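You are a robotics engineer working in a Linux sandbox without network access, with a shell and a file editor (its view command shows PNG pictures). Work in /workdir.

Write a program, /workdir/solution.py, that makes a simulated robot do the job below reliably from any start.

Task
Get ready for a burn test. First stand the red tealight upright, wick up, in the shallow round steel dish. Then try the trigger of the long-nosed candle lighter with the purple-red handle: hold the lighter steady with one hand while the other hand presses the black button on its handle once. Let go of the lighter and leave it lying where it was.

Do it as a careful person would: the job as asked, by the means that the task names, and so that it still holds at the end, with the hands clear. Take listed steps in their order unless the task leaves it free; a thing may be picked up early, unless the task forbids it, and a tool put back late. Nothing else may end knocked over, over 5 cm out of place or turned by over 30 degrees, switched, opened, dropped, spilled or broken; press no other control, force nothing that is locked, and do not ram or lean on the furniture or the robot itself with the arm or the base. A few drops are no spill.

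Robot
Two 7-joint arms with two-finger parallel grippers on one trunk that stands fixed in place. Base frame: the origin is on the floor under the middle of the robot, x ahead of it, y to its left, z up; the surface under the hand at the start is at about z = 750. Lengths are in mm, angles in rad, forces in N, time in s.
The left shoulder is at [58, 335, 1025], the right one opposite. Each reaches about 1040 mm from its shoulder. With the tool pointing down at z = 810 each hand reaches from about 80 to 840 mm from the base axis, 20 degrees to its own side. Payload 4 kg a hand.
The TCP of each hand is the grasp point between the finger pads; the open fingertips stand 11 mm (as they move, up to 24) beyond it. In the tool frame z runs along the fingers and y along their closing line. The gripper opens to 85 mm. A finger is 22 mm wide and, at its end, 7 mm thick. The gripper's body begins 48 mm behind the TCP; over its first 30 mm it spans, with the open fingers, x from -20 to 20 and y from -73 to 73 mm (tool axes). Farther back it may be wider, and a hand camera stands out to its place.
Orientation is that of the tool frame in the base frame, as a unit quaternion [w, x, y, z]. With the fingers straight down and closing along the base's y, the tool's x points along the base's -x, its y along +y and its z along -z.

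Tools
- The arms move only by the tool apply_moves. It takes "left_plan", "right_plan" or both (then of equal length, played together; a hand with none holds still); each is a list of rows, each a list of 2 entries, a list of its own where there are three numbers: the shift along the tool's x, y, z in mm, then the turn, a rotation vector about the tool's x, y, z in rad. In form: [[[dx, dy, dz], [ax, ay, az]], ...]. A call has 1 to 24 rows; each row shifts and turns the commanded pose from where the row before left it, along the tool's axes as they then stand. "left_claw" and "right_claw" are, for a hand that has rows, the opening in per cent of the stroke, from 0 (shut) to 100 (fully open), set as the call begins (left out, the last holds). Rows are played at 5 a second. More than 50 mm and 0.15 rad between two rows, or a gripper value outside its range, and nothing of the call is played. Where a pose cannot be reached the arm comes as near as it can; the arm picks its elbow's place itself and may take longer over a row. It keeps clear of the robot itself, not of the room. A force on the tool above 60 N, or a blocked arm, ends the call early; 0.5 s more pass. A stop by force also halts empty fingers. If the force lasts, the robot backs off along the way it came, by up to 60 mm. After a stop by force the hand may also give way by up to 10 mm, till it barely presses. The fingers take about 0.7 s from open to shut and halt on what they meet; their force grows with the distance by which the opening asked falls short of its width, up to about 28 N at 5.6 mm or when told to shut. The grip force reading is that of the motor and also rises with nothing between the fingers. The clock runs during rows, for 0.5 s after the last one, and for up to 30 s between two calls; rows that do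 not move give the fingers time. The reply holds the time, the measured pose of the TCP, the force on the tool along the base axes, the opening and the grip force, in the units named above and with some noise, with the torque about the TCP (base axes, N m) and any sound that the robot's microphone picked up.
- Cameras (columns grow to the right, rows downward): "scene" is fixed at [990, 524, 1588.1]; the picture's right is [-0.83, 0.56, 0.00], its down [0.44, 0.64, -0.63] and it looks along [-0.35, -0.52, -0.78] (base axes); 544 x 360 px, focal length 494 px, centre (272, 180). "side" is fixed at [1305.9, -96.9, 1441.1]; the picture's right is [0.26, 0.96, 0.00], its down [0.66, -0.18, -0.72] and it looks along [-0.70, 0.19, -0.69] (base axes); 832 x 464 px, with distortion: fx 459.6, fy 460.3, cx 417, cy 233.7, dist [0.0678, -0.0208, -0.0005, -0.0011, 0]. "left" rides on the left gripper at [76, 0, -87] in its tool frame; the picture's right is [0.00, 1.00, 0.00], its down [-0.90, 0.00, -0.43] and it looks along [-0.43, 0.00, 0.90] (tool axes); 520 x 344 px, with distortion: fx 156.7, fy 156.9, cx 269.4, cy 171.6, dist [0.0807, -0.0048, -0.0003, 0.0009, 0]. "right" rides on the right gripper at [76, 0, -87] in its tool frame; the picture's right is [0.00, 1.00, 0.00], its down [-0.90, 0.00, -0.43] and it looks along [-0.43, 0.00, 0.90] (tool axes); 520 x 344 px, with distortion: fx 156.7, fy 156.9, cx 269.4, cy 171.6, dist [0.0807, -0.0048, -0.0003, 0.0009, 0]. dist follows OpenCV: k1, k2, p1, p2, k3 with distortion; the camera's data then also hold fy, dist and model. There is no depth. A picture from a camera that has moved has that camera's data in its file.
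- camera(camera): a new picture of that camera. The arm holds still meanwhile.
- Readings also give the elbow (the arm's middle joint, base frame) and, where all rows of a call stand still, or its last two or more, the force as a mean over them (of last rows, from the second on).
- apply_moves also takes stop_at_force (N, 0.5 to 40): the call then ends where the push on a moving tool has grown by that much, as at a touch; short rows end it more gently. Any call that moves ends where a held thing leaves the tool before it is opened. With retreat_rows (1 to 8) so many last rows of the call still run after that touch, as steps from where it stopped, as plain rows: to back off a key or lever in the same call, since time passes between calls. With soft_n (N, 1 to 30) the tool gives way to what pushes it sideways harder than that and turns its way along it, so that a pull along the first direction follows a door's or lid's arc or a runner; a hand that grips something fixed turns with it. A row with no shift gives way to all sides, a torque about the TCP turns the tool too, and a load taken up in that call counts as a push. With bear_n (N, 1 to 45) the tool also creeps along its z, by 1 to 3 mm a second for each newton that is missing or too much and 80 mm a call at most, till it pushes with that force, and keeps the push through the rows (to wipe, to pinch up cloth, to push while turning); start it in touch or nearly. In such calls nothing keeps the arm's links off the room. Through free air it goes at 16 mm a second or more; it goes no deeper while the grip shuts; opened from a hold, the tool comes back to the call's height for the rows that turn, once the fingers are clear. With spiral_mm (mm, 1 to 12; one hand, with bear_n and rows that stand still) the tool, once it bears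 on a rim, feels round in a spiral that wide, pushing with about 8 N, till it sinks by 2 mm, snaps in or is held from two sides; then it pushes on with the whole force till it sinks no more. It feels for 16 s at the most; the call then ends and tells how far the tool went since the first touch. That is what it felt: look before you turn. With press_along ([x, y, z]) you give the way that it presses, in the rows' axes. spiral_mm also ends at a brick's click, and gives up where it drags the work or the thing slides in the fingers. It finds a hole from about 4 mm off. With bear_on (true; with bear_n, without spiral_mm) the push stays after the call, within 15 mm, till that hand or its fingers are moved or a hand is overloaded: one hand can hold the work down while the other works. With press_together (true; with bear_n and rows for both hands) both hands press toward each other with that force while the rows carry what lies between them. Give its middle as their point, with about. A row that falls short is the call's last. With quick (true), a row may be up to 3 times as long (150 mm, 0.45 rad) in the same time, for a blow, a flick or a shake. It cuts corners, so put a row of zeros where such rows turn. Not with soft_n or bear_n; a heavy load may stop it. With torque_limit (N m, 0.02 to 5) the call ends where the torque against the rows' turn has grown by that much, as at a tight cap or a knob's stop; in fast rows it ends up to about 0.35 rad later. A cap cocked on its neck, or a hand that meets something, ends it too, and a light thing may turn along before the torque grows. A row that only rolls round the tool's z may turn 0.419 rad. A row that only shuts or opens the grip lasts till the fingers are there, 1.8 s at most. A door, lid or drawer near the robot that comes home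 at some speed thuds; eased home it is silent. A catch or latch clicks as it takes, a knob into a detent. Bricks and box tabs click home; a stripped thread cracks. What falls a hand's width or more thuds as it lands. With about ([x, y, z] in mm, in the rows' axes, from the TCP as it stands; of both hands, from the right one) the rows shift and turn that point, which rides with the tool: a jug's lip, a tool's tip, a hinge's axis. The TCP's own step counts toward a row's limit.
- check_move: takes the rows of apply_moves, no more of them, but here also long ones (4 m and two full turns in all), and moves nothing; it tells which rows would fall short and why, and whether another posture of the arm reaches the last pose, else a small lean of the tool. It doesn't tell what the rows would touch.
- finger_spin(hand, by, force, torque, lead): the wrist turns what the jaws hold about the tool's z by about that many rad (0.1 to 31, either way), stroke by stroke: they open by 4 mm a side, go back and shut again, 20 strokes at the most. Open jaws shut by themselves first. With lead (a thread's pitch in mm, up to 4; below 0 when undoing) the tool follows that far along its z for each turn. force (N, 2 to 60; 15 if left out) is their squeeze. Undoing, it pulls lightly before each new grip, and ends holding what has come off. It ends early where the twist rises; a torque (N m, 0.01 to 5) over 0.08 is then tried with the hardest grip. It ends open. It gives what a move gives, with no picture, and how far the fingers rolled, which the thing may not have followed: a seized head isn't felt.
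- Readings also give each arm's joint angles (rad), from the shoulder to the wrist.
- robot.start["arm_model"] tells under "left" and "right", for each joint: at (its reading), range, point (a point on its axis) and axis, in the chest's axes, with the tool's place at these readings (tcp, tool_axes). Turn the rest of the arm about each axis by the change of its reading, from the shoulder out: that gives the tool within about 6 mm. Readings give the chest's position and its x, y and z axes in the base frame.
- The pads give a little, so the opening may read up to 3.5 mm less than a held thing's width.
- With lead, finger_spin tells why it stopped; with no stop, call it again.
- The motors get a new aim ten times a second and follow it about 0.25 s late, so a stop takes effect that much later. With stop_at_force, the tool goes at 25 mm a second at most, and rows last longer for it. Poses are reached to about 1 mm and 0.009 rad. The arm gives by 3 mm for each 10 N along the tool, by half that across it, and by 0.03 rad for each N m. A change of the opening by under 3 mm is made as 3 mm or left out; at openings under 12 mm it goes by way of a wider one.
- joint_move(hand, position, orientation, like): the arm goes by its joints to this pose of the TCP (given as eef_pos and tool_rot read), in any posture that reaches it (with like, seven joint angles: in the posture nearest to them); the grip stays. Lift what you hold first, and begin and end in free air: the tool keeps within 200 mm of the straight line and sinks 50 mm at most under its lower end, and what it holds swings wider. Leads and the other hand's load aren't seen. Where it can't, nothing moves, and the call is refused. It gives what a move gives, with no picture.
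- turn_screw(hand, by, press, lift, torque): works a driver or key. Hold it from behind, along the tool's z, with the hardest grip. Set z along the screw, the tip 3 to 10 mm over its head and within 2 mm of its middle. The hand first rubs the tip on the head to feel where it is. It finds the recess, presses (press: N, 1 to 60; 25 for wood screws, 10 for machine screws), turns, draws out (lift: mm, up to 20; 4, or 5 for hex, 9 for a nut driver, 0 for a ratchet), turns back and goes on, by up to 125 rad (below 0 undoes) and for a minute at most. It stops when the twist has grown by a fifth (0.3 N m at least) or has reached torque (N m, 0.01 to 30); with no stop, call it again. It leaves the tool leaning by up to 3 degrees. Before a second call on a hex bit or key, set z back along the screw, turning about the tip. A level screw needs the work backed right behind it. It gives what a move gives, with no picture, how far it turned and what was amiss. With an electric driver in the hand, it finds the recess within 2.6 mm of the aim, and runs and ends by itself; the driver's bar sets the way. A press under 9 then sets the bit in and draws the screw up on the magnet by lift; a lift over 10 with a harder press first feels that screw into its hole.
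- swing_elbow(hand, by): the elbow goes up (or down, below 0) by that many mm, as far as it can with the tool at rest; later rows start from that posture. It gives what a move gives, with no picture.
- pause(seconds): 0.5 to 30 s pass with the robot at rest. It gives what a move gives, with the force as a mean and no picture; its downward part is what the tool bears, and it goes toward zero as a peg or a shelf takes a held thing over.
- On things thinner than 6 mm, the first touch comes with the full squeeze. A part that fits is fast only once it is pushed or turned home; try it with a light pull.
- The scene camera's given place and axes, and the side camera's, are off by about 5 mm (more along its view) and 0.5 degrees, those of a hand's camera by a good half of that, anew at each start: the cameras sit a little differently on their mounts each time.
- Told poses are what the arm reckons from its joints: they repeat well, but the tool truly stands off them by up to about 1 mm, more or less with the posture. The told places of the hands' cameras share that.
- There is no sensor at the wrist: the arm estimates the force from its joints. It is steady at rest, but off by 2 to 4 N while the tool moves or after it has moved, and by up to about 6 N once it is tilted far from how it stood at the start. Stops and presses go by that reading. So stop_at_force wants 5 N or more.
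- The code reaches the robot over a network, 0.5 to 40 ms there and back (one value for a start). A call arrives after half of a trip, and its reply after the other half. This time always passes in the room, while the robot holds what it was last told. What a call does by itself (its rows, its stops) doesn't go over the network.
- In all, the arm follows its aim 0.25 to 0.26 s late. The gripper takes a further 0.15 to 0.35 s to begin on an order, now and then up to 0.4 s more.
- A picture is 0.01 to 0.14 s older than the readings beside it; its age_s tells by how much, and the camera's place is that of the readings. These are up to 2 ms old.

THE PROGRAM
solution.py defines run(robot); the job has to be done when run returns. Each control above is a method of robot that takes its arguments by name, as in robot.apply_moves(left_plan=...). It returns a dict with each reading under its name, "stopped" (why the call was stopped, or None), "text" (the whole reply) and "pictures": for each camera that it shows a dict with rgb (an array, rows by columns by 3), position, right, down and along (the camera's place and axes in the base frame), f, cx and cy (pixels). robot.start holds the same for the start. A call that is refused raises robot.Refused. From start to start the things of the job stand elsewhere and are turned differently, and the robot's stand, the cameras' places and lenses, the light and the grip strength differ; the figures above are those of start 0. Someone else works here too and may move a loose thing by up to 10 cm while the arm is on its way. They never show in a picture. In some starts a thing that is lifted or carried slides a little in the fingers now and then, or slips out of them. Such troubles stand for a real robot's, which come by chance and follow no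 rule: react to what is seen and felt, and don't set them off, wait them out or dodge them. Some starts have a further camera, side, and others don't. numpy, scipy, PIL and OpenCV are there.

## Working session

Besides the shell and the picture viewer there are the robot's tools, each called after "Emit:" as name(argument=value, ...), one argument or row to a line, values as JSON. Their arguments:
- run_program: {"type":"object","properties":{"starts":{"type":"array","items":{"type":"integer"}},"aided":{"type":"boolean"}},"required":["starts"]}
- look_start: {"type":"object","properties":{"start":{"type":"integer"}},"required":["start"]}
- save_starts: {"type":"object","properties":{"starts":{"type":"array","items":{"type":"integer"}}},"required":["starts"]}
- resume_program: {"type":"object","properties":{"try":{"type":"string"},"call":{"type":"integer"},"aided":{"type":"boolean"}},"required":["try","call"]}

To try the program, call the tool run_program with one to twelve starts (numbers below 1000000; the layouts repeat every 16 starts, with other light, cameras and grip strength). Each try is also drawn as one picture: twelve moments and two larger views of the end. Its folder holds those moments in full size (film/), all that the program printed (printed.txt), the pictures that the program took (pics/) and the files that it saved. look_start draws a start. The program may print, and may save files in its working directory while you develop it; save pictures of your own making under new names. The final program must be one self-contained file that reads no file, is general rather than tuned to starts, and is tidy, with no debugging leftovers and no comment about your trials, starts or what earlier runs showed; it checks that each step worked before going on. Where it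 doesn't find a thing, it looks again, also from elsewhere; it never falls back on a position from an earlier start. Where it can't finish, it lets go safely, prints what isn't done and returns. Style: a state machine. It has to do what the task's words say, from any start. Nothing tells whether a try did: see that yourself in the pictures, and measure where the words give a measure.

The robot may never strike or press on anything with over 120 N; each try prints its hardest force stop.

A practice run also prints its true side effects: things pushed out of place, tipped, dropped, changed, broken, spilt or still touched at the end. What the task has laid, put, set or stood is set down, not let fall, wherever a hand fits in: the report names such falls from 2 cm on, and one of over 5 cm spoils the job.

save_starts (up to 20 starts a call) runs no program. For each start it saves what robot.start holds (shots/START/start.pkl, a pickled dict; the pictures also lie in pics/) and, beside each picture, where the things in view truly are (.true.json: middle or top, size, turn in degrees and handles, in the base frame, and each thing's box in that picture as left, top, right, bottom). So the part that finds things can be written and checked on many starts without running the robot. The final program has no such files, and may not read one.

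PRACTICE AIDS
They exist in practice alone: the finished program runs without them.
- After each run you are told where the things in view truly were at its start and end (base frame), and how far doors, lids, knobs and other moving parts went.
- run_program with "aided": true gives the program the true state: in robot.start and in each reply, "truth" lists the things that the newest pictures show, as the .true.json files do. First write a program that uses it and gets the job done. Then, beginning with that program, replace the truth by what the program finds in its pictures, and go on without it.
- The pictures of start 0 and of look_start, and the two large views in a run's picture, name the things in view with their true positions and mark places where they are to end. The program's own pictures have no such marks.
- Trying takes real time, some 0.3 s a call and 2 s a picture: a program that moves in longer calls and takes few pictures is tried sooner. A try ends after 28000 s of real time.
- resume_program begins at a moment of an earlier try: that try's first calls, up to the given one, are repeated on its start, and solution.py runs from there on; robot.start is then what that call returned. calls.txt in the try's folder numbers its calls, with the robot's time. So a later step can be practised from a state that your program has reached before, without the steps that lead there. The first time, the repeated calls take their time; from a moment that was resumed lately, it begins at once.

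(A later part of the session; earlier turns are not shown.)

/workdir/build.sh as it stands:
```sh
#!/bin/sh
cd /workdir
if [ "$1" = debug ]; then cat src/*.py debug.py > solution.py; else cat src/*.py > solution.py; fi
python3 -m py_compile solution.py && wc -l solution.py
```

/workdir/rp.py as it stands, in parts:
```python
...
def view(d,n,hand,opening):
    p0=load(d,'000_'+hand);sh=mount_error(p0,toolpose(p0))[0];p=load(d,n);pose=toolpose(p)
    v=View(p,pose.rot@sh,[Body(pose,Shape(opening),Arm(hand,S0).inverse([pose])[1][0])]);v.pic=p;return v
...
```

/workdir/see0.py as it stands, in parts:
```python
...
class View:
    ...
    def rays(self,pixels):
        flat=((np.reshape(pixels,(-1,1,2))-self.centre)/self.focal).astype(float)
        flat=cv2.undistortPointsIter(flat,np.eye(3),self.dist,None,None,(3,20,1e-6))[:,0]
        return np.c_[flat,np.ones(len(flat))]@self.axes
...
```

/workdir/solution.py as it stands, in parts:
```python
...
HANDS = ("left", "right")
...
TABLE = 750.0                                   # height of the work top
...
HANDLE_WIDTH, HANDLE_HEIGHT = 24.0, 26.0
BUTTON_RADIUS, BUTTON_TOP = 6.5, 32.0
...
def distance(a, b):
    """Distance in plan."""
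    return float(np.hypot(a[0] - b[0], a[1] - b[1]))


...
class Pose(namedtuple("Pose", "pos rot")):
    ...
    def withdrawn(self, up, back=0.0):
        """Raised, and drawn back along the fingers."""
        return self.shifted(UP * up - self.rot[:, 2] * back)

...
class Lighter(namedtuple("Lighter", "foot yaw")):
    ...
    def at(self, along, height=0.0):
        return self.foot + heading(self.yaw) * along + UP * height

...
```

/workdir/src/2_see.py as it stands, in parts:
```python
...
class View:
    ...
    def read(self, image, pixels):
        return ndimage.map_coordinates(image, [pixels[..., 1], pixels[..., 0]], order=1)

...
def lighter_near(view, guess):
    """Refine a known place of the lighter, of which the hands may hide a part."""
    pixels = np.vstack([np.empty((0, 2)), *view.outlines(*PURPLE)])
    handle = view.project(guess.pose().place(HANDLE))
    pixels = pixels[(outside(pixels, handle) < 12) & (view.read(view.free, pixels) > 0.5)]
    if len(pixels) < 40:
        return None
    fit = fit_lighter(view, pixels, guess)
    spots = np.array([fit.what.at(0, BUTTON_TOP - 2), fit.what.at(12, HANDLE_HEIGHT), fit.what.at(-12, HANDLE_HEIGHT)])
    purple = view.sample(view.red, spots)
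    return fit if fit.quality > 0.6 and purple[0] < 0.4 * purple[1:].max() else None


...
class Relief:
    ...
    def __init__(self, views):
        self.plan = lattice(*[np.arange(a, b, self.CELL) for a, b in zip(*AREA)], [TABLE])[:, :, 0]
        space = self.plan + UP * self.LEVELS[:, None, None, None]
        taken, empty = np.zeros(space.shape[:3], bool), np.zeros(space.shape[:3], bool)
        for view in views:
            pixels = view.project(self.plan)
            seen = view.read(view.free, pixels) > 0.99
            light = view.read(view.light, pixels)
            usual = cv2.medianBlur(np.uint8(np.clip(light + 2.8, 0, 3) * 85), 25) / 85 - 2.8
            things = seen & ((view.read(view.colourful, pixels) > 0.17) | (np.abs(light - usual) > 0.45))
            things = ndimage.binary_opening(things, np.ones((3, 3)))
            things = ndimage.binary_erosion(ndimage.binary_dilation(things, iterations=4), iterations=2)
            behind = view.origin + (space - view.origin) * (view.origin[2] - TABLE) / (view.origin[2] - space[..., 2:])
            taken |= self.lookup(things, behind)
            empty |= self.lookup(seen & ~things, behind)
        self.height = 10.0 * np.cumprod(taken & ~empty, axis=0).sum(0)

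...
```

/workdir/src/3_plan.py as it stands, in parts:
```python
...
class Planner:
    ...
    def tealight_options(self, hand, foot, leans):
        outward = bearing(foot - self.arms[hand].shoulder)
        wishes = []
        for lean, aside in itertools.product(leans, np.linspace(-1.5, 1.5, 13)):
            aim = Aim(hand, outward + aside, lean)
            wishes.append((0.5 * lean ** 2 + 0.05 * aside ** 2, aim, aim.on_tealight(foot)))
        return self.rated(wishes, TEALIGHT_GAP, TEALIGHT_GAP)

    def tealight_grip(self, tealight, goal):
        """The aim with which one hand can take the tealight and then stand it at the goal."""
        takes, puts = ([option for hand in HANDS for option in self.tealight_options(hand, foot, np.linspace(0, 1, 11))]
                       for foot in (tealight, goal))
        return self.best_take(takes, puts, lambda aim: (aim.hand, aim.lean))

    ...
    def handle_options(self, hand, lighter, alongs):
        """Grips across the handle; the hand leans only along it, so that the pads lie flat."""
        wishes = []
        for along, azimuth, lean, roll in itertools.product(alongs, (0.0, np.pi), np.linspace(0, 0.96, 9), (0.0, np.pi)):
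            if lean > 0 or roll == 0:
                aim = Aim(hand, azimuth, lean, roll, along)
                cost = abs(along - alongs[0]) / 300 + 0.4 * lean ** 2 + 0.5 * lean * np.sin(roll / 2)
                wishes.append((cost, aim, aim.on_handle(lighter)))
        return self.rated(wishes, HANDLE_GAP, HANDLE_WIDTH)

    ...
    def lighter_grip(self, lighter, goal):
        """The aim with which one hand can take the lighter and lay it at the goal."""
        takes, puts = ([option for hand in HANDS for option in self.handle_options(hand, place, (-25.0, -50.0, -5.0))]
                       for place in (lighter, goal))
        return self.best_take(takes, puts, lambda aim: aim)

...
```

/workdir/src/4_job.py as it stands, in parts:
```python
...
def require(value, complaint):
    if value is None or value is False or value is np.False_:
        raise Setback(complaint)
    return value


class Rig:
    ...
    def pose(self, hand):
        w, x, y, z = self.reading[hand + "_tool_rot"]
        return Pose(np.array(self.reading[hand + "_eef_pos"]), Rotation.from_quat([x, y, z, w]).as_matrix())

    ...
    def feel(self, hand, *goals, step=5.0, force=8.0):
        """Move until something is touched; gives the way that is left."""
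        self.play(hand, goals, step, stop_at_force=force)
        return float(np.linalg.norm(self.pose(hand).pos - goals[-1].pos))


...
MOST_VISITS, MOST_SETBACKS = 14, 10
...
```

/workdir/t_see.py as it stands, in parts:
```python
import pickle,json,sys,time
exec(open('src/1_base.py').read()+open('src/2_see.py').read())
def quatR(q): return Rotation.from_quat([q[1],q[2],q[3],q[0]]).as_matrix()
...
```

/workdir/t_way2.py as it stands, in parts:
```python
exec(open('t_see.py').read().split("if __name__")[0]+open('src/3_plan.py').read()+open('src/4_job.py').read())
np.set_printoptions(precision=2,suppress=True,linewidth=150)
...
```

```bash
cd /workdir && cat src/4_job.py
```

```text
# ---------------------------------------------------------------- moving

STILL = [[0.0, 0.0, 0.0], [0.0, 0.0, 0.0]]


class Setback(Exception):
    """A step did not work."""


def require(value, complaint):
    if value is None or value is False or value is np.False_:
        raise Setback(complaint)
    return value


class Rig:
    """The robot's readings, cameras and moves, in poses of the base frame."""

    def __init__(self, robot):
        self.robot, self.reading = robot, robot.start
        self.arms = {hand: Arm(hand, robot.start) for hand in HANDS}
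        self.cameras = list(robot.start["pictures"])
        self.mounts = {}
        for hand in HANDS:
            shift, fit = mount_error(robot.start["pictures"][hand], self.pose(hand))
            self.mounts[hand] = shift if fit > 0.55 else np.zeros(3)

    def pose(self, hand):
        w, x, y, z = self.reading[hand + "_tool_rot"]
        return Pose(np.array(self.reading[hand + "_eef_pos"]), Rotation.from_quat([x, y, z, w]).as_matrix())

    def opening(self, hand):
        return self.reading[hand + "_opening"]

    def angles(self, hand):
        return np.array(self.reading[hand + "_joint angles"])

    def push(self, hand):
        """How hard the hand pushes down."""
        return self.reading.get(hand + "_mean force", self.reading[hand + "_contact_force"])[2]

    def heard_click(self):
        return "click" in str(self.reading.get("heard"))

    def body(self, hand):
        return Body(self.pose(hand), Shape(self.opening(hand)), self.arms[hand].forward(self.angles(hand))[0][0])

    def look(self, camera):
        picture = self.robot.camera(camera=camera)["pictures"][camera]
        shift = self.pose(camera).rot @ self.mounts[camera] if camera in HANDS else 0.0
        return View(picture, shift, [self.body(hand) for hand in HANDS])

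    def grip(self, hand, opening):
        claw = 100 * min(opening / STROKE, 1.0)
        self.reading = self.robot.apply_moves(**{hand + "_plan": [STILL], hand + "_claw": claw})

    def play(self, hand, goals, step, **options):
        """Go straight from goal to goal, by rows of that step at most, and come to rest."""
        poses = [self.pose(hand)]
        for goal in goals:
            poses += poses[-1].line_to(goal, step)
        rows = [[a.local(b.pos).tolist(), turn_between(a.rot, b.rot).tolist()] for a, b in zip(poses, poses[1:])]
        for part in np.array_split(np.array(rows + [STILL] * 2), (len(rows) + 1) // 24 + 1):
            self.reading = self.robot.apply_moves(**{hand + "_plan": part.tolist()}, **options)
            if self.reading["stopped"]:
                return

    def move(self, hand, *goals, step=25.0):
        self.play(hand, goals, step)
        require(not self.reading["stopped"], f"the {hand} hand was stopped: {self.reading['stopped']}")
        require(np.linalg.norm(self.pose(hand).pos - goals[-1].pos) < 12, f"the {hand} hand fell short")

    def nudge(self, hand, up):
        """Shift the commanded pose up or down; against a spring it differs from the measured one."""
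        self.play(hand, [self.pose(hand).withdrawn(up)], 10.0)

    def feel(self, hand, *goals, step=5.0, force=8.0):
        """Move until something is touched; gives the way that is left."""
        self.play(hand, goals, step, stop_at_force=force)
        return float(np.linalg.norm(self.pose(hand).pos - goals[-1].pos))


# ---------------------------------------------------------------- the job

State = Enum("State", """PARK SURVEY SEARCH
                         REACH_TEALIGHT GRIP_TEALIGHT CARRY_TEALIGHT STAND_TEALIGHT CHECK_TEALIGHT
                         REACH_LIGHTER GRIP_LIGHTER SHIFT_LIGHTER REACH_BUTTON PRESS_BUTTON RELEASE_LIGHTER
                         RECOVER DONE GIVEN_UP""")

MOST_VISITS, MOST_SETBACKS = 14, 10
CARRY_HEIGHT = 25.0                 # of the tealight's foot: well over the dish's rim
SQUEEZE = 3.5                       # asked under a thing's width; more could crush the foil cup
PRESS_STEP, HARDEST_PRESS = 3.0, 46.0


def sharpest(sightings):
    best = cheapest(sightings, lambda seen: seen.away / seen.quality ** 2)
    return best and best.what


def plainest(sightings):
    best = cheapest(sightings, lambda seen: seen.away / 10000 - seen.quality)
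    return best and best.what


class Job:
    """The state machine. Each state is the method of its name, which gives the next state."""

    def __init__(self, robot):
        self.rig, self.troubles = Rig(robot), (Setback, robot.Refused)
        self.visits = Counter()
        self.patience = MOST_SETBACKS                   # at zero it only lets go and parks
        self.views = []                                 # the pictures that tell what stands where
        self.tealight = self.dish = self.lighter = None
        self.aim = self.press = self.goal = None        # for the step in hand
        self.failed = []                                # the aims with which a step has failed
        self.held = None                                # the width of what the aim's hand holds
        self.home = None                                # where the lighter lay when it was first taken
        self.stood = self.pressed = self.clicked = False

    def run(self):
        state = State.PARK
        while state not in (State.DONE, State.GIVEN_UP):
            self.visits[state] += 1
            try:
                if state is not State.RECOVER and self.visits[state] > MOST_VISITS:
                    self.patience = min(self.patience, 1)
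                    raise Setback("tried too often")
                state = getattr(self, state.name.lower())()
            except self.troubles as trouble:
                print(f"{state.name}: {trouble}")
                self.failed += [aim for aim in [self.press or self.aim] if aim]
                self.patience -= 1
                state = State.RECOVER if self.patience > -4 else State.GIVEN_UP
        undone = [text for text, done in (("the tealight does not stand in the dish", self.stood),
                                          ("the lighter's button has not clicked", self.clicked),
                                          ("the lighter is not back in its place", self.lighter_is_home()))
                  if not done]
        print("Not done: " + "; ".join(undone) if undone else "Done.")

    # What the states share

    def lighter_is_home(self):
        return self.home is None or self.lighter.offset_from(self.home) < 20

    def next_step(self):
        self.stood = self.stood and distance(self.tealight, self.dish) < 40
        if not self.stood:
            return State.REACH_TEALIGHT
        return State.DONE if self.pressed and self.lighter_is_home() else State.REACH_LIGHTER

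    def planner(self, taking=None):
        """A planner for the table as it was seen, less the thing that is to be taken."""
        relief = Relief(self.views)
        if self.lighter is not None:
            butt, front, nose = (self.lighter.at(along) for along in (BUTT, FRONT, NOSE))
            relief.paint(butt, nose, 32, 0)
        if self.dish is not None:
            relief.paint(self.dish, self.dish, DISH_RADIUS + 10, DISH_RIM)
            relief.paint(self.dish, self.dish, DISH_RADIUS - 8, 0)
        if self.tealight is not None:
            relief.paint(self.tealight, self.tealight, 50 if self.held == TEALIGHT_WIDTH else 32, 0)
            if taking != "tealight":
                relief.paint(self.tealight, self.tealight, TEALIGHT_WIDTH / 2 + 3, 28)
        if self.lighter is not None and taking != "lighter":
            relief.paint(front, nose, 8, 18)
            relief.paint(butt, front, 16, BUTTON_TOP)
        return Planner(self.rig.arms, relief, self.failed)

    def way_to(self, hand, goal):
        """The poses of an even swing of the joints to the goal, if that is clear."""
        arm = self.rig.arms[hand]
        bodies = arm.sweep(self.rig.angles(hand), arm.inverse([goal])[0][0], Shape(self.rig.opening(hand)))
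        if self.planner().is_clear(bodies, self.rig.body(OTHER[hand]), WALL + 8):
            return [body.pose for body in bodies[2:-1:2]] + [goal]
        return None

    def retire(self, hand):
        """Park a hand, first drawing it back as far as its swing needs."""
        for _ in range(4):
            if np.linalg.norm(self.rig.pose(hand).pos - PARKS[hand].pos) < 10:
                return
            way = self.way_to(hand, PARKS[hand]) or [self.rig.pose(hand).withdrawn(20, 35)]
            self.rig.move(hand, *way, step=40)
        require(way[-1] is PARKS[hand], f"the {hand} hand has no clear way back")

    def travel(self, hand, goal, opening):
        """Bring an empty hand to the goal, by way of its park if need be."""
        if self.held is None:
            self.retire(OTHER[hand])
        if abs(self.rig.opening(hand) - opening) > 4:
            self.rig.grip(hand, opening)
        way = self.way_to(hand, goal)
        if way is None:
            self.retire(hand)
            way = require(self.way_to(hand, goal), f"the {hand} hand has no clear way")
        self.rig.move(hand, *way, step=40)

    def go_down(self, pose):
        """From hover() to a grip. The fingertips stay just off whatever the thing lies on."""
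        left = self.rig.feel(self.aim.hand, pose.withdrawn(12, 12), pose)
        require(left < 8, "the fingers met something on their way down")
        return left + 2 if self.rig.reading["stopped"] else 0.0

    def take(self, pose, width):
        self.rig.feel(self.aim.hand, pose, step=3)
        self.rig.grip(self.aim.hand, width - SQUEEZE)
        self.held = width
        self.check_hold()

    def holds(self):
        """Whether something of the right width keeps the fingers from the opening asked."""
        return -0.6 * SQUEEZE < self.rig.opening(self.aim.hand) - self.held < 3

    def check_hold(self):
        require(self.holds(), "the hand does not hold the thing")

    def put_down(self, pose):
        """Lower what is held until it rests, let go of it and draw back to hover()."""
        hand = self.aim.hand
        left = self.rig.feel(hand, pose.withdrawn(-1), step=1.5, force=6)
        self.check_hold()
        require(left < 11, "the thing came to rest too high")
        self.let_go()

    def let_go(self):
        hand = self.aim.hand
        self.rig.grip(hand, max(self.held, self.rig.opening(hand)) + 16)
        self.held = self.press = None
        pose = self.rig.pose(hand)
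        self.rig.move(hand, pose.withdrawn(20), hover(pose), step=12)

    def see_tealight(self, view):
        """Update the tealight's place from a close picture; gives how far it was off."""
        foot = self.dish[2] if distance(self.tealight, self.dish) < DISH_RADIUS else TABLE
        seen = require(sharpest(tealights_in(view, foot)), "the tealight is not where it was seen")
        offset, self.tealight = distance(seen, self.tealight), seen
        return offset

    def dish_below(self, view):
        """The fingers hide much of the rim, so a faint sighting counts where the dish is expected."""
        return plainest([seen for seen in dish_in(view, self.dish)
                         if seen.quality > 0.5 or distance(seen.what, self.dish) < 25])

    def see_dish(self):
        """Update the dish's place from the hand over it, or else from farther off; gives how far it was off."""
        seen = self.dish_below(self.rig.look(self.aim.hand))
        if seen is None:
            views = [self.rig.look(camera) for camera in self.rig.cameras if camera != self.aim.hand]
            seen = require(plainest([seen for view in views for seen in dish_in(view)]), "the dish is not in sight")
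            if distance(seen, self.dish) < 25:
                return 0.0
        offset, self.dish = distance(seen, self.dish), seen
        return offset

    def see_lighter(self, view):
        """Update the lighter's place from a close picture; gives how far it was off."""
        near = lighter_near(view, self.lighter)
        seen = require(sharpest(lighters_in(view) + [near] * bool(near)), "the lighter is not where it was seen")
        offset, self.lighter = seen.offset_from(self.lighter), seen
        return offset

    # Finding the things

    def park(self):
        for hand in sorted(HANDS, key=lambda hand: self.way_to(hand, PARKS[hand]) is None):
            self.retire(hand)
        return State.SURVEY

    def survey(self):
        self.views = [self.rig.look(camera) for camera in self.rig.cameras]
        return self.take_stock()

    def search(self):
        hand, lookout = LOOKOUTS[(self.visits[State.SEARCH] - 1) % len(LOOKOUTS)]
        self.travel(hand, lookout, STROKE)
        self.views += [self.rig.look(camera) for camera in self.rig.cameras if camera != OTHER[hand]]
        self.retire(hand)
        return self.take_stock()

    def take_stock(self):
        self.tealight = sharpest([seen for view in self.views for seen in tealights_in(view)])
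        self.dish = plainest([seen for view in self.views for seen in dish_in(view)])
        lighter = sharpest([seen for view in self.views for seen in lighters_in(view)])
        self.lighter = lighter or self.lighter
        missing = [name for name, place in (("tealight", self.tealight), ("dish", self.dish), ("lighter", lighter))
                   if place is None]
        if missing:
            print("Looking for the " + " and the ".join(missing))
            return State.SEARCH
        return self.next_step()

    # The tealight

    def reach_tealight(self):
        planner = self.planner("tealight")
        self.goal = self.dish
        self.aim = planner.tealight_grip(self.tealight, self.goal)
        if self.aim is None:                            # no one hand reaches both: hand it over by the table
            self.goal = require(planner.free_spot(), "there is no room to pass the tealight on")
            require(distance(self.goal, self.tealight) > 40, "the dish is out of reach")
            self.aim = require(planner.tealight_grip(self.tealight, self.goal), "the tealight is out of reach")
        self.travel(self.aim.hand, hover(self.aim.on_tealight(self.tealight)), TEALIGHT_GAP)
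        self.views.append(self.rig.look(self.aim.hand))
        return State.GRIP_TEALIGHT if self.see_tealight(self.views[-1]) < 12 else State.REACH_TEALIGHT

    def grip_tealight(self):
        higher = self.go_down(self.aim.on_tealight(self.tealight))
        require(self.see_tealight(self.rig.look(self.aim.hand)) < 9, "the tealight is not between the fingers")
        self.take(self.aim.on_tealight(self.tealight).withdrawn(higher), TEALIGHT_WIDTH)
        return State.CARRY_TEALIGHT

    def carry_tealight(self):
        hand, planner = self.aim.hand, self.planner("tealight")
        self.aim = require(planner.set_down(self.aim, self.goal), "this hand does not reach the tealight's goal")
        pose, put = self.rig.pose(hand), self.aim.on_tealight(self.goal)
        end = put.withdrawn(TABLE + CARRY_HEIGHT - self.goal[2])
        way = planner.tealight_way(hand, pose.withdrawn(end.pos[2] - pose.pos[2]), end, put.local(self.goal))
        self.rig.move(hand, *way, end, step=18)
        self.check_hold()
        return State.STAND_TEALIGHT

    def stand_tealight(self):
        if self.goal is self.dish:
            offset = self.see_dish()
            self.goal = self.dish
            if offset > 14:
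                return State.CARRY_TEALIGHT
        pose = self.aim.on_tealight(self.goal)
        self.rig.move(self.aim.hand, pose.withdrawn(11), step=6)
        self.put_down(pose)
        self.tealight = self.goal
        return State.CHECK_TEALIGHT if self.goal is self.dish else State.PARK

    def check_tealight(self):
        self.stood = False
        view = self.rig.look(self.aim.hand)
        self.see_tealight(view)
        dish = self.dish_below(view)
        require(distance(self.tealight, self.dish if dish is None else dish) < 15, "the tealight is not in the dish")
        self.stood = True
        return State.PARK

    # The lighter

    def reach_lighter(self):
        planner = self.planner("lighter")
        self.goal = self.home if self.pressed else None
        if not self.pressed:
            self.aim = planner.lighter_hold(self.lighter, 1.5 if self.visits[State.REACH_BUTTON] < 2 else 0.9)
            if self.aim is None:
                self.goal = require(planner.easier_place(self.lighter), "two hands cannot get at the lighter")
        if self.goal:
            self.aim = require(planner.lighter_grip(self.lighter, self.goal), "the lighter is out of reach")
        self.travel(self.aim.hand, hover(self.aim.on_handle(self.lighter)), HANDLE_GAP)
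        self.views.append(self.rig.look(self.aim.hand))
        return State.GRIP_LIGHTER if self.see_lighter(self.views[-1]) < 12 else State.REACH_LIGHTER

    def grip_lighter(self):
        higher = self.go_down(self.aim.on_handle(self.lighter))
        require(self.see_lighter(self.rig.look(self.aim.hand)) < 10, "the lighter is not between the fingers")
        self.take(self.aim.on_handle(self.lighter).withdrawn(higher), HANDLE_WIDTH)
        self.home = self.home or self.lighter
        return State.SHIFT_LIGHTER if self.goal else State.REACH_BUTTON

    def shift_lighter(self):
        lift = self.planner("lighter").lighter_lift(self.lighter, self.goal)
        way = [self.lighter.pose(), *self.lighter.pose().line_to(self.goal.pose(), 20)]
        places = [Lighter(pose.pos, bearing(pose.rot[:, 0])) for pose in way]
        self.rig.move(self.aim.hand, *[self.aim.on_handle(place).withdrawn(lift) for place in places], step=12)
        self.put_down(self.aim.on_handle(self.goal))
        self.lighter = self.goal
        return State.PARK

    def reach_button(self):
        hand = OTHER[self.aim.hand]
        self.press = require(self.planner("lighter").button_press(hand, self.lighter, self.rig.body(self.aim.hand)),
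                             "the free hand cannot get at the button")
        self.travel(hand, hover(self.press.on_button(self.lighter)), 0.0)
        seen = lighter_near(self.rig.look(hand), self.lighter)
        if seen and seen.what.offset_from(self.lighter) < 10:
            self.lighter = self.lighter._replace(foot=(self.lighter.foot + seen.what.foot) / 2)
        self.check_hold()
        return State.PRESS_BUTTON

    def press_button(self):
        """Push down by small steps until it clicks, then once more to the end of its stroke, and off."""
        hand, pose = self.press.hand, self.press.on_button(self.lighter)
        require(self.rig.feel(hand, pose.withdrawn(14, 10), pose.withdrawn(6)) < 4, "the pressing hand met something")
        self.rig.move(hand, pose.withdrawn(6))
        idle, push, sunk, loaded = self.rig.push(hand), 0.0, -6.0, []
        for step in range(1, 26):
            self.rig.nudge(hand, -PRESS_STEP)
            push, sunk = self.rig.push(hand) - idle, pose.pos[2] - self.rig.pose(hand).pos[2]
            loaded += [sunk] * (push > 3)
            self.pressed = self.clicked = self.rig.heard_click()
            if self.clicked or push > HARDEST_PRESS or sunk > 9 or self.rig.reading["stopped"]:
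                break
        if self.clicked:
            self.rig.nudge(hand, -min(3 + 0.45 * push, max(HARDEST_PRESS - push, 1)))
        elif loaded:                                    # what gave way like the button is not pressed again
            self.pressed = 2 < sunk - loaded[0] < 4.5
        self.rig.nudge(hand, PRESS_STEP * step + 22)
        self.rig.move(hand, hover(pose), step=12)
        self.retire(hand)
        require(self.pressed, "the fingertips missed the button")
        return State.RELEASE_LIGHTER

    def release_lighter(self):
        self.let_go()
        return State.PARK

    # Setbacks

    def recover(self):
        """Take a held tealight back, or set down whatever is held; then start from a new look."""
        if self.held:
            hand = self.aim.hand
            self.retire(OTHER[hand])
            if self.holds():
                if self.held == TEALIGHT_WIDTH and self.goal is not self.tealight:
                    self.goal = self.tealight
                    return State.CARRY_TEALIGHT
                self.rig.feel(hand, self.rig.pose(hand).withdrawn(-150), step=3, force=6)
            self.let_go()
        state = self.park()
        return state if self.patience > 0 else State.GIVEN_UP


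def run(robot):
    Job(robot).run()
```

```bash
cd /workdir && python3 - <<'EOF'
import re
def sub(path, old, new):
    s = open(path).read()
    assert s.count(old) == 1, (path, old, s.count(old))
    open(path, "w").write(s.replace(old, new))

sub("src/2_see.py",
'''    spots = np.array([fit.what.at(0, BUTTON_TOP - 2), fit.what.at(12, HANDLE_HEIGHT), fit.what.at(-12, HANDLE_HEIGHT)])
''',
'''    spots = np.array([fit.what.at(0, BUTTON_TOP - 2), *[fit.what.at(along, HANDLE_HEIGHT) for along in (12, -12)]])
''')
sub("src/2_see.py",
'''            behind = view.origin + (space - view.origin) * (view.origin[2] - TABLE) / (view.origin[2] - space[..., 2:])
''',
'''            rays = space - view.origin
            behind = view.origin + rays * (TABLE - view.origin[2]) / rays[..., 2:]
''')
sub("src/3_plan.py",
'''        takes, puts = ([option for hand in HANDS for option in self.tealight_options(hand, foot, np.linspace(0, 1, 11))]
''',
'''        leans = np.linspace(0, 1, 11)
        takes, puts = ([option for hand in HANDS for option in self.tealight_options(hand, foot, leans)]
''')
sub("src/3_plan.py",
'''        for along, azimuth, lean, roll in itertools.product(alongs, (0.0, np.pi), np.linspace(0, 0.96, 9), (0.0, np.pi)):
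''',
'''        either_way = (0.0, np.pi)
        for along, azimuth, lean, roll in itertools.product(alongs, either_way, np.linspace(0, 0.96, 9), either_way):
''')
sub("src/3_plan.py",
'''        takes, puts = ([option for hand in HANDS for option in self.handle_options(hand, place, (-25.0, -50.0, -5.0))]
''',
'''        alongs = (-25.0, -50.0, -5.0)
        takes, puts = ([option for hand in HANDS for option in self.handle_options(hand, place, alongs)]
''')
sub("src/4_job.py",
'''MOST_VISITS, MOST_SETBACKS = 14, 10
''',
'''MOST_VISITS, MOST_SETBACKS = 14, 10
TRIES_TO_LET_GO = 4                 # once the setbacks are used up
''')
sub("src/4_job.py", "self.patience > -4 else", "self.patience > -TRIES_TO_LET_GO else")
sub("src/4_job.py",
'''def sharpest(sightings):
''',
'''def sharpest(sightings):
    """What was seen from nearest, with a good fit."""
''')
sub("src/4_job.py",
'''def plainest(sightings):
''',
'''def plainest(sightings):
    """What was seen with the best fit."""
''')
sub("src/4_job.py", "until it clicks, then once more to the end of its stroke, and off.", "until it clicks, then on to the end of its stroke, and off.")
sub("src/4_job.py",
'''        require(distance(self.tealight, self.dish if dish is None else dish) < 15, "the tealight is not in the dish")
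''',
'''        off_middle = distance(self.tealight, self.dish if dish is None else dish)
        require(off_middle < 15, "the tealight is not in the middle of the dish")
''')
sub("src/4_job.py",
'''        require(self.rig.feel(hand, pose.withdrawn(14, 10), pose.withdrawn(6)) < 4, "the pressing hand met something")
''',
'''        left = self.rig.feel(hand, pose.withdrawn(14, 10), pose.withdrawn(6))
        require(left < 4, "the pressing hand met something")
''')
EOF
./build.sh && awk 'length > 118 {print FILENAME": "FNR": "length}' solution.py; python3 -m pyflakes solution.py 2>/dev/null; grep -n "truth\|open(\|pickle\|debug" solution.py
```

```text
1201 solution.py
```

Emit:
run_program(
  starts=[1000,1001,1002,1003],
  aided=false,
)

```text
start 1000: the program ran to its end; ended at 237 s after 111 calls; force stops 0; side effects: none; picture: runs/019_start1000/film.png
truly, at the start (base frame, mm): tealight middle [610.0, 149.0, 757.0], turned -33.0 degrees; burn dish top [635.0, 29.0, 754.0], turned 167.0 degrees; candle lighter middle [800.0, -125.0, 763.0], turned -153.0 degrees; lighter button middle [814.0, -117.0, 779.0], slid to -0.0 (shut 0.0, open 3.0); steel test dish middle [635.0, 29.0, 757.0], turned 167.0 degrees
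truly, at the end (base frame, mm): tealight middle [635.0, 29.0, 761.0], turned -32.0 degrees; burn dish top [635.0, 29.0, 754.0], turned 167.0 degrees; candle lighter middle [801.0, -124.0, 763.0], turned -152.0 degrees; lighter button middle [815.0, -117.0, 779.0], slid to -0.0 (shut 0.0, open 3.0); open box left side flap middle [887.0, 347.0, 755.0], turned to 7.0 degrees (shut 90.0, open 0.0); bottom blank locking flap middle [901.0, -345.0, 751.0], turned to -0.0 degrees (shut 90.0, open 0.0); second blank locking flap middle [903.0, -341.0, 753.0], turned to -0.0 degrees (shut 90.0, open 0.0); third blank locking flap middle [905.0, -345.0, 755.0], turned to -0.0 degrees (shut 90.0, open 0.0); top blank locking flap middle [907.0, -343.0, 757.0], turned to -0.0 degrees (shut 90.0, open 0.0); steel test dish middle [635.0, 29.0, 757.0], turned 167.0 degrees; spent tealight cup middle [830.0, 144.0, 757.0], turned -90.0 degrees; open box left corner flap middle [918.0, 231.0, 786.0], turned to 2.0 degrees (shut 90.0, open 0.0)
truly, parts that move: lighter button slides from 0 (shut) to 3 (open) mm: -0 at the start, -0 to 3 on the way, -0 at the end; open box left side flap turns from 90 (shut) to 0 (open) degrees: 7 at the start, 7 to 7 on the way, 7 at the end; open box left corner flap turns from 90 (shut) to 0 (open) degrees: 2 at the start, 2 to 2 on the way, 2 at the end; bottom blank locking flap turns from 90 (shut) to 0 (open) degrees: -0 at the start, -0 to -0 on the way, -0 at the end; second blank locking flap turns from 90 (shut) to 0 (open) degrees: -0 at the start, -0 to -0 on the way, -0 at the end; third blank locking flap turns from 90 (shut) to 0 (open) degrees: -0 at the start, -0 to -0 on the way, -0 at the end; top blank locking flap turns from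 90 (shut) to 0 (open) degrees: -0 at the start, -0 to -0 on the way, -0 at the end; open box back wall turns from 90 (shut) to 0 (open) degrees: 0 at the start, 0 to 0 on the way, 0 at the end
GRIP_TEALIGHT: the tealight is not between the fingers
Done.

start 1001: the program ran to its end; ended at 168 s after 79 calls; force stops 0; side effects: none; picture: runs/019_start1001/film.png
truly, at the start (base frame, mm): tealight middle [865.0, 247.0, 757.0], turned -47.0 degrees; burn dish top [794.0, -270.0, 754.0], turned 32.0 degrees; candle lighter middle [723.0, 96.0, 763.0], turned -66.0 degrees; lighter button middle [716.0, 111.0, 779.0], slid to -0.0 (shut 0.0, open 3.0); steel test dish middle [794.0, -270.0, 757.0], turned 32.0 degrees; spent tealight cup middle [880.0, 93.0, 757.0], turned -90.0 degrees
truly, at the end (base frame, mm): tealight middle [791.0, -271.0, 761.0], turned -117.0 degrees; burn dish top [794.0, -270.0, 754.0], turned 32.0 degrees; candle lighter middle [723.0, 96.0, 763.0], turned -66.0 degrees; lighter button middle [716.0, 111.0, 779.0], slid to -0.0 (shut 0.0, open 3.0); steel test dish middle [794.0, -270.0, 757.0], turned 32.0 degrees
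truly, parts that move: lighter button slides from 0 (shut) to 3 (open) mm: -0 at the start, -0 to 3 on the way, -0 at the end; open box left side flap turns from 90 (shut) to 0 (open) degrees: 7 at the start, 7 to 7 on the way, 7 at the end; open box left corner flap turns from 90 (shut) to 0 (open) degrees: 2 at the start, 2 to 2 on the way, 2 at the end; open box lid turns from 90 (shut) to 0 (open) degrees: -0 at the start, -0 to -0 on the way, -0 at the end; open box tuck flap turns from 90 (shut) to 0 (open) degrees: 14 at the start, 14 to 14 on the way, 14 at the end; open box back wall turns from 90 (shut) to 0 (open) degrees: 0 at the start, 0 to 0 on the way, 0 at the end; open box right corner flap turns from 90 (shut) to 0 (open) degrees: 42 at the start, 42 to 42 on the way, 42 at the end; bottom blank left front corner flap turns from 90 (shut) to 0 (open) degrees: 0 at the start, 0 to 0 on the way, 0 at the end
REACH_LIGHTER: the left hand was stopped: stopped in row 23 (left hand): the arm was blocked (upper arm on something outside); the commanded pose is now the measured one
REACH_LIGHTER: the left hand has no clear way
Done.

start 1002: the program ran to its end; ended at 141 s after 66 calls; force stops 0; side effects: none; picture: runs/019_start1002/film.png
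truly, at the start (base frame, mm): tealight middle [666.0, 241.0, 757.0], turned 99.0 degrees; burn dish top [804.0, -79.0, 754.0], turned 171.0 degrees; candle lighter middle [663.0, 81.0, 763.0], turned -41.0 degrees; lighter button middle [651.0, 92.0, 779.0], slid to -0.0 (shut 0.0, open 3.0); steel test dish middle [804.0, -79.0, 757.0], turned 171.0 degrees; spent tealight cup middle [830.0, 83.0, 757.0], turned -90.0 degrees
truly, at the end (base frame, mm): tealight middle [805.0, -79.0, 761.0], turned 89.0 degrees; burn dish top [804.0, -79.0, 754.0], turned 171.0 degrees; candle lighter middle [664.0, 81.0, 763.0], turned -40.0 degrees; lighter button middle [651.0, 92.0, 779.0], slid to -0.0 (shut 0.0, open 3.0); open box left side flap middle [887.0, 346.0, 755.0], turned to 7.0 degrees (shut 90.0, open 0.0); bottom blank locking flap middle [901.0, -345.0, 751.0], turned to -0.0 degrees (shut 90.0, open 0.0); second blank locking flap middle [903.0, -341.0, 753.0], turned to -0.0 degrees (shut 90.0, open 0.0); third blank locking flap middle [905.0, -345.0, 755.0], turned to -0.0 degrees (shut 90.0, open 0.0); top blank locking flap middle [907.0, -343.0, 757.0], turned to -0.0 degrees (shut 90.0, open 0.0); open box left corner flap middle [918.0, 230.0, 786.0], turned to 2.0 degrees (shut 90.0, open 0.0)
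truly, parts that move: lighter button slides from 0 (shut) to 3 (open) mm: -0 at the start, -0 to 3 on the way, -0 at the end; open box left side flap turns from 90 (shut) to 0 (open) degrees: 7 at the start, 7 to 7 on the way, 7 at the end; open box left corner flap turns from 90 (shut) to 0 (open) degrees: 2 at the start, 2 to 2 on the way, 2 at the end; second blank locking flap turns from 90 (shut) to 0 (open) degrees: -0 at the start, -0 to -0 on the way, -0 at the end; bottom blank locking flap turns from 90 (shut) to 0 (open) degrees: -0 at the start, -0 to -0 on the way, -0 at the end; third blank locking flap turns from 90 (shut) to 0 (open) degrees: -0 at the start, -0 to -0 on the way, -0 at the end; top blank locking flap turns from 90 (shut) to 0 (open) degrees: -0 at the start, -0 to -0 on the way, -0 at the end; bottom blank left front corner flap turns from 90 (shut) to 0 (open) degrees: 0 at the start, 0 to 0 on the way, 0 at the end
Done.

start 1003: the program ran to its end; ended at 152 s after 72 calls; force stops 0; side effects: none; picture: runs/019_start1003/film.png
truly, at the start (base frame, mm): tealight middle [812.0, 187.0, 757.0], turned 0.0 degrees; burn dish top [867.0, -84.0, 754.0], turned 162.0 degrees; candle lighter middle [601.0, 139.0, 763.0], turned -98.0 degrees; lighter button middle [603.0, 156.0, 779.0], slid to -0.0 (shut 0.0, open 3.0)
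truly, at the end (base frame, mm): tealight middle [868.0, -83.0, 761.0], turned -2.0 degrees; burn dish top [867.0, -84.0, 754.0], turned 162.0 degrees; candle lighter middle [601.0, 139.0, 763.0], turned -97.0 degrees; lighter button middle [603.0, 156.0, 779.0], slid to -0.0 (shut 0.0, open 3.0); open box left side flap middle [837.0, 346.0, 755.0], turned to 7.0 degrees (shut 90.0, open 0.0); third blank locking flap middle [855.0, -345.0, 755.0], turned to -0.0 degrees (shut 90.0, open 0.0); bottom blank locking flap middle [851.0, -345.0, 751.0], turned to -0.0 degrees (shut 90.0, open 0.0); second blank locking flap middle [853.0, -341.0, 753.0], turned to -0.0 degrees (shut 90.0, open 0.0); top blank locking flap middle [857.0, -343.0, 757.0], turned to -0.0 degrees (shut 90.0, open 0.0); open box left corner flap middle [868.0, 231.0, 786.0], turned to 2.0 degrees (shut 90.0, open 0.0); top blank rim fold middle [893.0, -343.0, 757.0], turned to -0.0 degrees (shut 90.0, open 0.0); spent tealight cup middle [780.0, 119.0, 757.0], turned -90.0 degrees
truly, parts that move: lighter button slides from 0 (shut) to 3 (open) mm: -0 at the start, -0 to 3 on the way, -0 at the end; open box left side flap turns from 90 (shut) to 0 (open) degrees: 7 at the start, 7 to 7 on the way, 7 at the end; open box left corner flap turns from 90 (shut) to 0 (open) degrees: 2 at the start, 2 to 2 on the way, 2 at the end; second blank locking flap turns from 90 (shut) to 0 (open) degrees: -0 at the start, -0 to -0 on the way, -0 at the end; top blank locking flap turns from 90 (shut) to 0 (open) degrees: -0 at the start, -0 to -0 on the way, -0 at the end; bottom blank locking flap turns from 90 (shut) to 0 (open) degrees: -0 at the start, -0 to -0 on the way, -0 at the end; third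 blank locking flap turns from 90 (shut) to 0 (open) degrees: -0 at the start, -0 to -0 on the way, -0 at the end; top blank rim fold turns from 90 (shut) to 0 (open) degrees: -0 at the start, -0 to -0 on the way, -0 at the end
REACH_LIGHTER: the left hand has no clear way
Done.
```

View /workdir/runs/019_start1001/film.png

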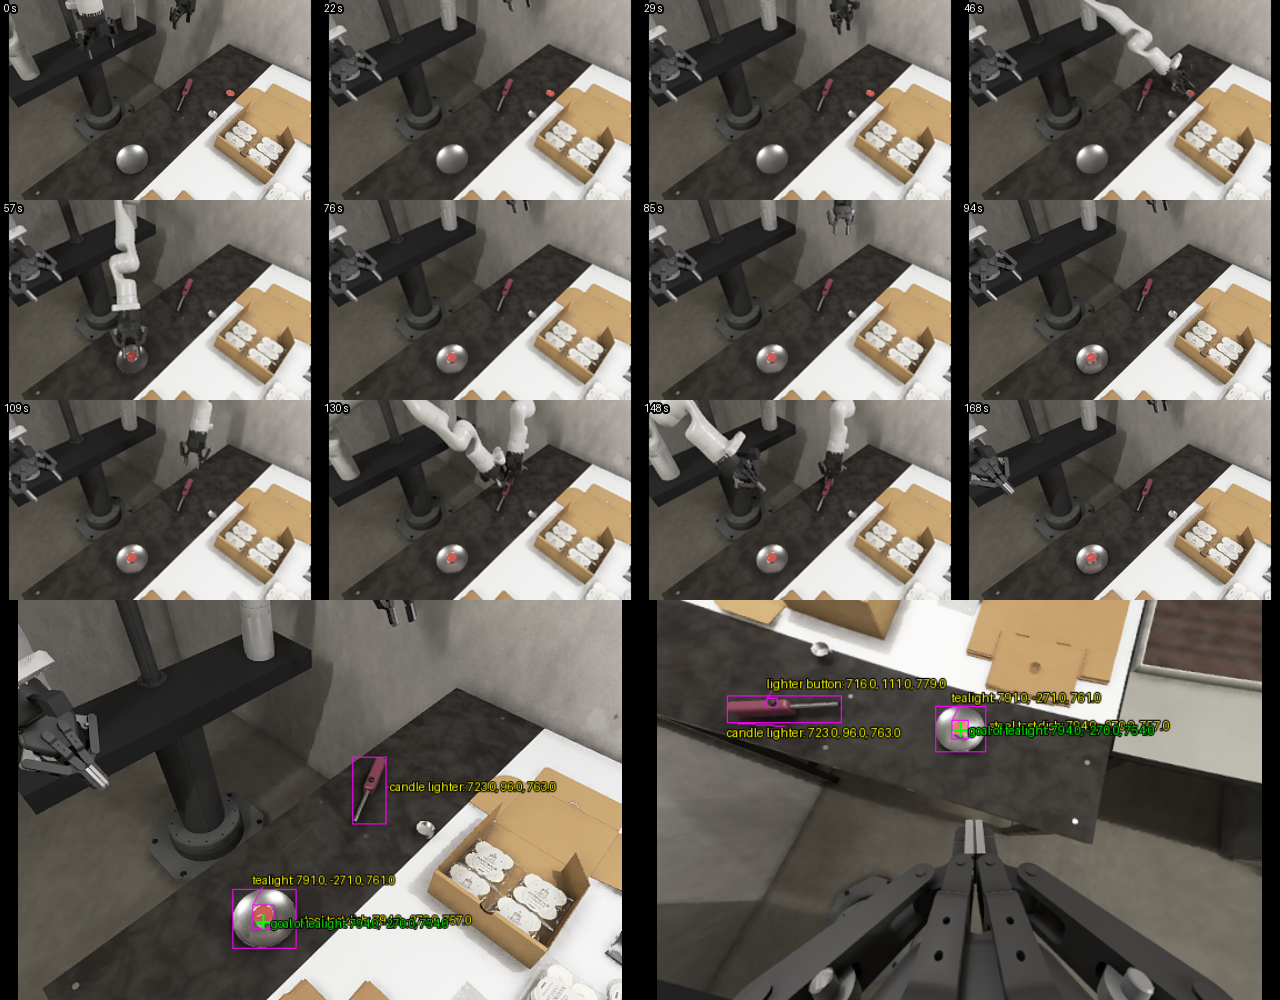

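```bash
cd /workdir && ls runs/019_start1001 runs/019_start1001/pics runs/019_start1001/film && cut -c1-260 runs/019_start1001/calls.txt | sed -n 35,82p; cat debug.py; cat replay.py
```

```text
runs/019_start1001:
calls.txt
film
film.png
pics
printed.txt
solution.py

runs/019_start1001/film:
00_0s.png
01_22s.png
02_29s.png
03_46s.png
04_57s.png
05_76s.png
06_85s.png
07_94s.png
08_109s.png
09_130s.png
10_148s.png
11_168s.png

runs/019_start1001/pics:
000_left.json
000_left.png
000_right.json
000_right.png
000_scene.json
000_scene.png
000_side.json
000_side.png
008_scene.json
008_scene.png
009_right.json
009_right.png
010_left.json
010_left.png
011_side.json
011_side.png
019_left.json
019_left.png
021_left.json
021_left.png
028_left.json
028_left.png
035_left.json
035_left.png
041_scene.json
041_scene.png
042_right.json
042_right.png
043_left.json
043_left.png
044_side.json
044_side.png
051_scene.json
051_scene.png
052_right.json
052_right.png
053_left.json
053_left.png
054_side.json
054_side.png
055_scene.json
055_scene.png
056_right.json
056_right.png
057_left.json
057_left.png
058_side.json
058_side.png
064_left.json
064_left.png
066_left.json
066_left.png
074_right.json
074_right.png
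098_scene.json
098_scene.png
099_right.json
099_right.png
100_left.json
100_left.png
101_side.json
101_side.png
35 89.1 s apply_moves
36 92.4 s apply_moves
37 92.4 s camera
38 92.5 s camera
39 92.6 s camera
40 92.7 s camera
41 94.3 s camera
42 94.4 s camera
43 94.5 s camera
44 94.6 s camera
45 100.1 s apply_moves
46 104.5 s apply_moves
47 108.6 s apply_moves
48 108.6 s camera
49 113.5 s apply_moves
50 113.5 s camera
51 114.7 s apply_moves
52 116.5 s apply_moves
53 118.5 s apply_moves
54 122.3 s apply_moves
55 125.6 s apply_moves
56 125.7 s camera
57 130.0 s apply_moves
58 131.2 s apply_moves
59 132.3 s apply_moves
60 133.4 s apply_moves
61 134.6 s apply_moves
62 135.7 s apply_moves
63 136.8 s apply_moves
64 137.9 s apply_moves
65 139.1 s apply_moves
66 140.2 s apply_moves
67 142.2 s apply_moves
68 144.3 s apply_moves
69 147.8 s apply_moves
70 151.2 s apply_moves
71 152.3 s apply_moves
72 154.8 s apply_moves
73 159.7 s apply_moves
74 163.8 s apply_moves
75 168.0 s apply_moves
76 168.0 s camera
77 168.1 s camera
78 168.2 s camera
79 168.2 s camera


# ---- practice only: log states, moves and errors against the truth
import time as _time
_log=open('log.txt','w')
def _w(*a): print(*a,file=_log,flush=True)
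np.set_printoptions(precision=2,suppress=True,linewidth=200)
_T={}
class _Spy:
    def __init__(s,r): s.r=r; s.start=r.start; s.Refused=r.Refused; s.note(r.start)
    def note(s,x):
        for t in x.get('truth') or []: _T[t['name']]=t
    def apply_moves(s,**k):
        x=s.r.apply_moves(**k); s.note(x); h='left' if 'left_plan' in k else 'right'
        _w('   mv %.1f'%x['t'],h[0],len(k[h+'_plan']),{a:b for a,b in k.items() if 'plan' not in a},x[h+'_eef_pos'],'F',x.get(h+'_mean force',x[h+'_contact_force']),'op',x[h+'_opening'],'q',np.array(x[h+'_joint angles']),x['stopped'] or '',x.get('heard') or '',('btn',_T['lighter button'].get('now')) if _T.get('lighter button',{}).get('now') else '')
        return x
    def camera(s,**k):
        x=s.r.camera(**k); s.note(x); _w('   cam',k['camera']); return x
def _errs(j):
    o=''
    if j.tealight is not None and 'tealight' in _T: o+=' T%s'%(j.tealight[:2]-_T['tealight']['centre'][:2])
    if j.dish is not None and 'burn dish' in _T: o+=' D%s'%(j.dish[:2]-_T['burn dish']['top'][:2])
    if j.lighter is not None and 'lighter button' in _T and 'candle lighter' in _T: o+=' L%s %.1f'%(j.lighter.foot[:2]-_T['lighter button']['centre'][:2],np.degrees(wrapped(j.lighter.yaw-np.radians(_T['candle lighter']['yaw']))))
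    return o or ' T%s D%s L%s'%(j.tealight,j.dish,j.lighter and np.r_[j.lighter.foot[:2],np.degrees(j.lighter.yaw)])
def _wrap(name):
    f=getattr(Job,name)
    def g(j):
        _w(name.upper()); _S[0]=name; t=_time.process_time()
        try: r=f(j)
        except Exception as e: _w('  !! ',repr(e),_errs(j)); raise
        _w('  => %s %.1fs'%(r.name,_time.process_time()-t),_errs(j),(j.aim.hand,np.array(j.aim[1:])) if name.startswith(('reach','carry')) else '',(j.press.hand,np.array(j.press[1:])) if name=='reach_button' else '',j.goal if name=='reach_lighter' else '')
        return r
    setattr(Job,name,g)
for _s in State:
    if hasattr(Job,_s.name.lower()): _wrap(_s.name.lower())
_M=[];_S=[None]
_look=Rig.look
def _look2(rig,camera):
    v=_look(rig,camera);j=_J[0]
    _M.append(dict(camera=camera,state=_S[0],reading={k:x for k,x in rig.reading.items() if k not in('pictures','truth')},mounts=rig.mounts,tealight=j.tealight,dish=j.dish,lighter=j.lighter and tuple(j.lighter),truth=dict(_T)))
    return v
Rig.look=_look2
_J=[]
def run(robot):
    import pickle
    _J.append(Job(_Spy(robot)))
    try: _J[0].run()
    finally: pickle.dump(({k:x for k,x in robot.start.items() if k not in('pictures',)},_M),open('looks.pkl','wb'))
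"""Recompute the sightings of all looks of the given runs and compare them with the truth (aided runs)."""
exec(open('rp.py').read())
def looks(d):
    start,M=pickle.load(open(f'runs/{d}/looks.pkl','rb'));arms={h:Arm(h,start) for h in HANDS}
    files=[f.split('/')[-1][:-4] for f in sorted(glob.glob(f'runs/{d}/pics/*.png')) if '/000_' not in f]
    for m,n in zip(M,files):
        p=load(d,n);c=m['camera'];B=bodies(m['reading'],arms)
        v=View(p,quatR(m['reading'][c+'_tool_rot'])@m['mounts'][c] if c in HANDS else 0,B);v.pic=p
        yield n,m,v
if __name__=='__main__':
  for d in sys.argv[2:]:
    for n,m,v in looks(d):
        T=m['truth'];st=m['state'];o=''
        if not any(k in st for k in sys.argv[1].split(',')): continue
        if st in('survey','search'): o=report(v,T)
        if st in('reach_tealight','grip_tealight','check_tealight'): o+=''.join(' T(%.1f q%.2f)'%(distance(f.what,T['tealight']['centre']),f.quality) for f in tealights_in(v,T['tealight']['foot_top_z'][0]))
        if st in('carry_tealight','stand_tealight','check_tealight'): o+=''.join(' D(%.1f q%.2f)'%(distance(f.what,T['burn dish']['top']),f.quality) for f in dish_in(v,m['dish']))
        if st in('reach_lighter','grip_lighter','reach_button'):
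            for tag,fs in (('L',lighters_in(v)),('N',[f for f in [lighter_near(v,Lighter(*m['lighter']))] if f])):
                o+=''.join(' %s(%.1f %.0f q%.2f)'%(tag,distance(f.what.foot,T['lighter button']['centre']),np.degrees(wrapped(f.what.yaw-np.radians(T['candle lighter']['yaw']))),f.quality) for f in fs)
        print(d[4:],n,st,o)
```

```bash
cd /workdir && ./build.sh debug && cat rp.py lg.sh && grep -rn "blocked" runs/*/log.txt runs/*/printed.txt | cut -c1-330
```

```text
1249 solution.py
exec(open('t_see.py').read().split("if __name__")[0])
import glob
from PIL import Image
np.set_printoptions(precision=2,suppress=True,linewidth=150)
CAMAX=np.array([[0,1,0],[-0.9032,0,-0.4292],[-0.4292,0,0.9032]])
def load(d,n):
    f=glob.glob(f'runs/{d}/pics/{n}*.png')[0];p=json.load(open(f[:-3]+'json'));p['rgb']=np.array(Image.open(f).convert('RGB'));return p
def toolpose(p):
    A=np.array([p['right'],p['down'],p['along']]);R=Rotation.from_matrix(A.T@CAMAX).as_matrix();return Pose(np.array(p['position'])-R@[76,0,-87],R)
S0=pickle.load(open('shots/0/start.pkl','rb'))
def view(d,n,hand,opening):
    p0=load(d,'000_'+hand);sh=mount_error(p0,toolpose(p0))[0];p=load(d,n);pose=toolpose(p)
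    v=View(p,pose.rot@sh,[Body(pose,Shape(opening),Arm(hand,S0).inverse([pose])[1][0])]);v.pic=p;return v
def draw(v,fits=(),box=(150,400,60,320)):
    im=cv2.resize(v.pic['rgb'],None,fx=4,fy=4,interpolation=cv2.INTER_CUBIC)
    for px in v.outlines(-65,22):
        for p in px: cv2.circle(im,tuple(np.int32(p*4+1.5)),1,(0,255,0),-1)
    for f in fits:
        for S in (HANDLE,BUTTON): cv2.polylines(im,[cv2.convexHull(np.int32(v.project(f.pose().place(S))*4+1.5))],True,(0,255,255),1)
    cs,_=cv2.findContours(cv2.resize(v.free,None,fx=4,fy=4).astype(np.uint8),cv2.RETR_LIST,cv2.CHAIN_APPROX_NONE)
    cv2.polylines(im,cs,True,(255,0,0),1)
    return im[box[2]*4:box[3]*4,box[0]*4:box[1]*4]
#!/bin/sh
# lg.sh run from to
sed -n "/^$2/,/^$3/p" runs/$1/log.txt | grep -v "^   cam" | sed -E 's/ q \[[^]]*\]//; s/\{.(left|right)_claw.: ([0-9]+)[.0-9]*\}/claw \2/; s/stop_at_force/saf/' | cut -c1-170 | awk '/^(PARK|SURVEY|RECOVER)/{skip=1} /^(REACH|GRIP|CARRY|STAND|CHECK|SHIFT|PRESS|RELEASE|SEARCH)/{skip=0} { if(!skip || $0 !~ /^   mv/) print }' | uniq
runs/019_start1001/printed.txt:1:REACH_LIGHTER: the left hand was stopped: stopped in row 23 (left hand): the arm was blocked (upper arm on something outside); the commanded pose is now the measured one
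```

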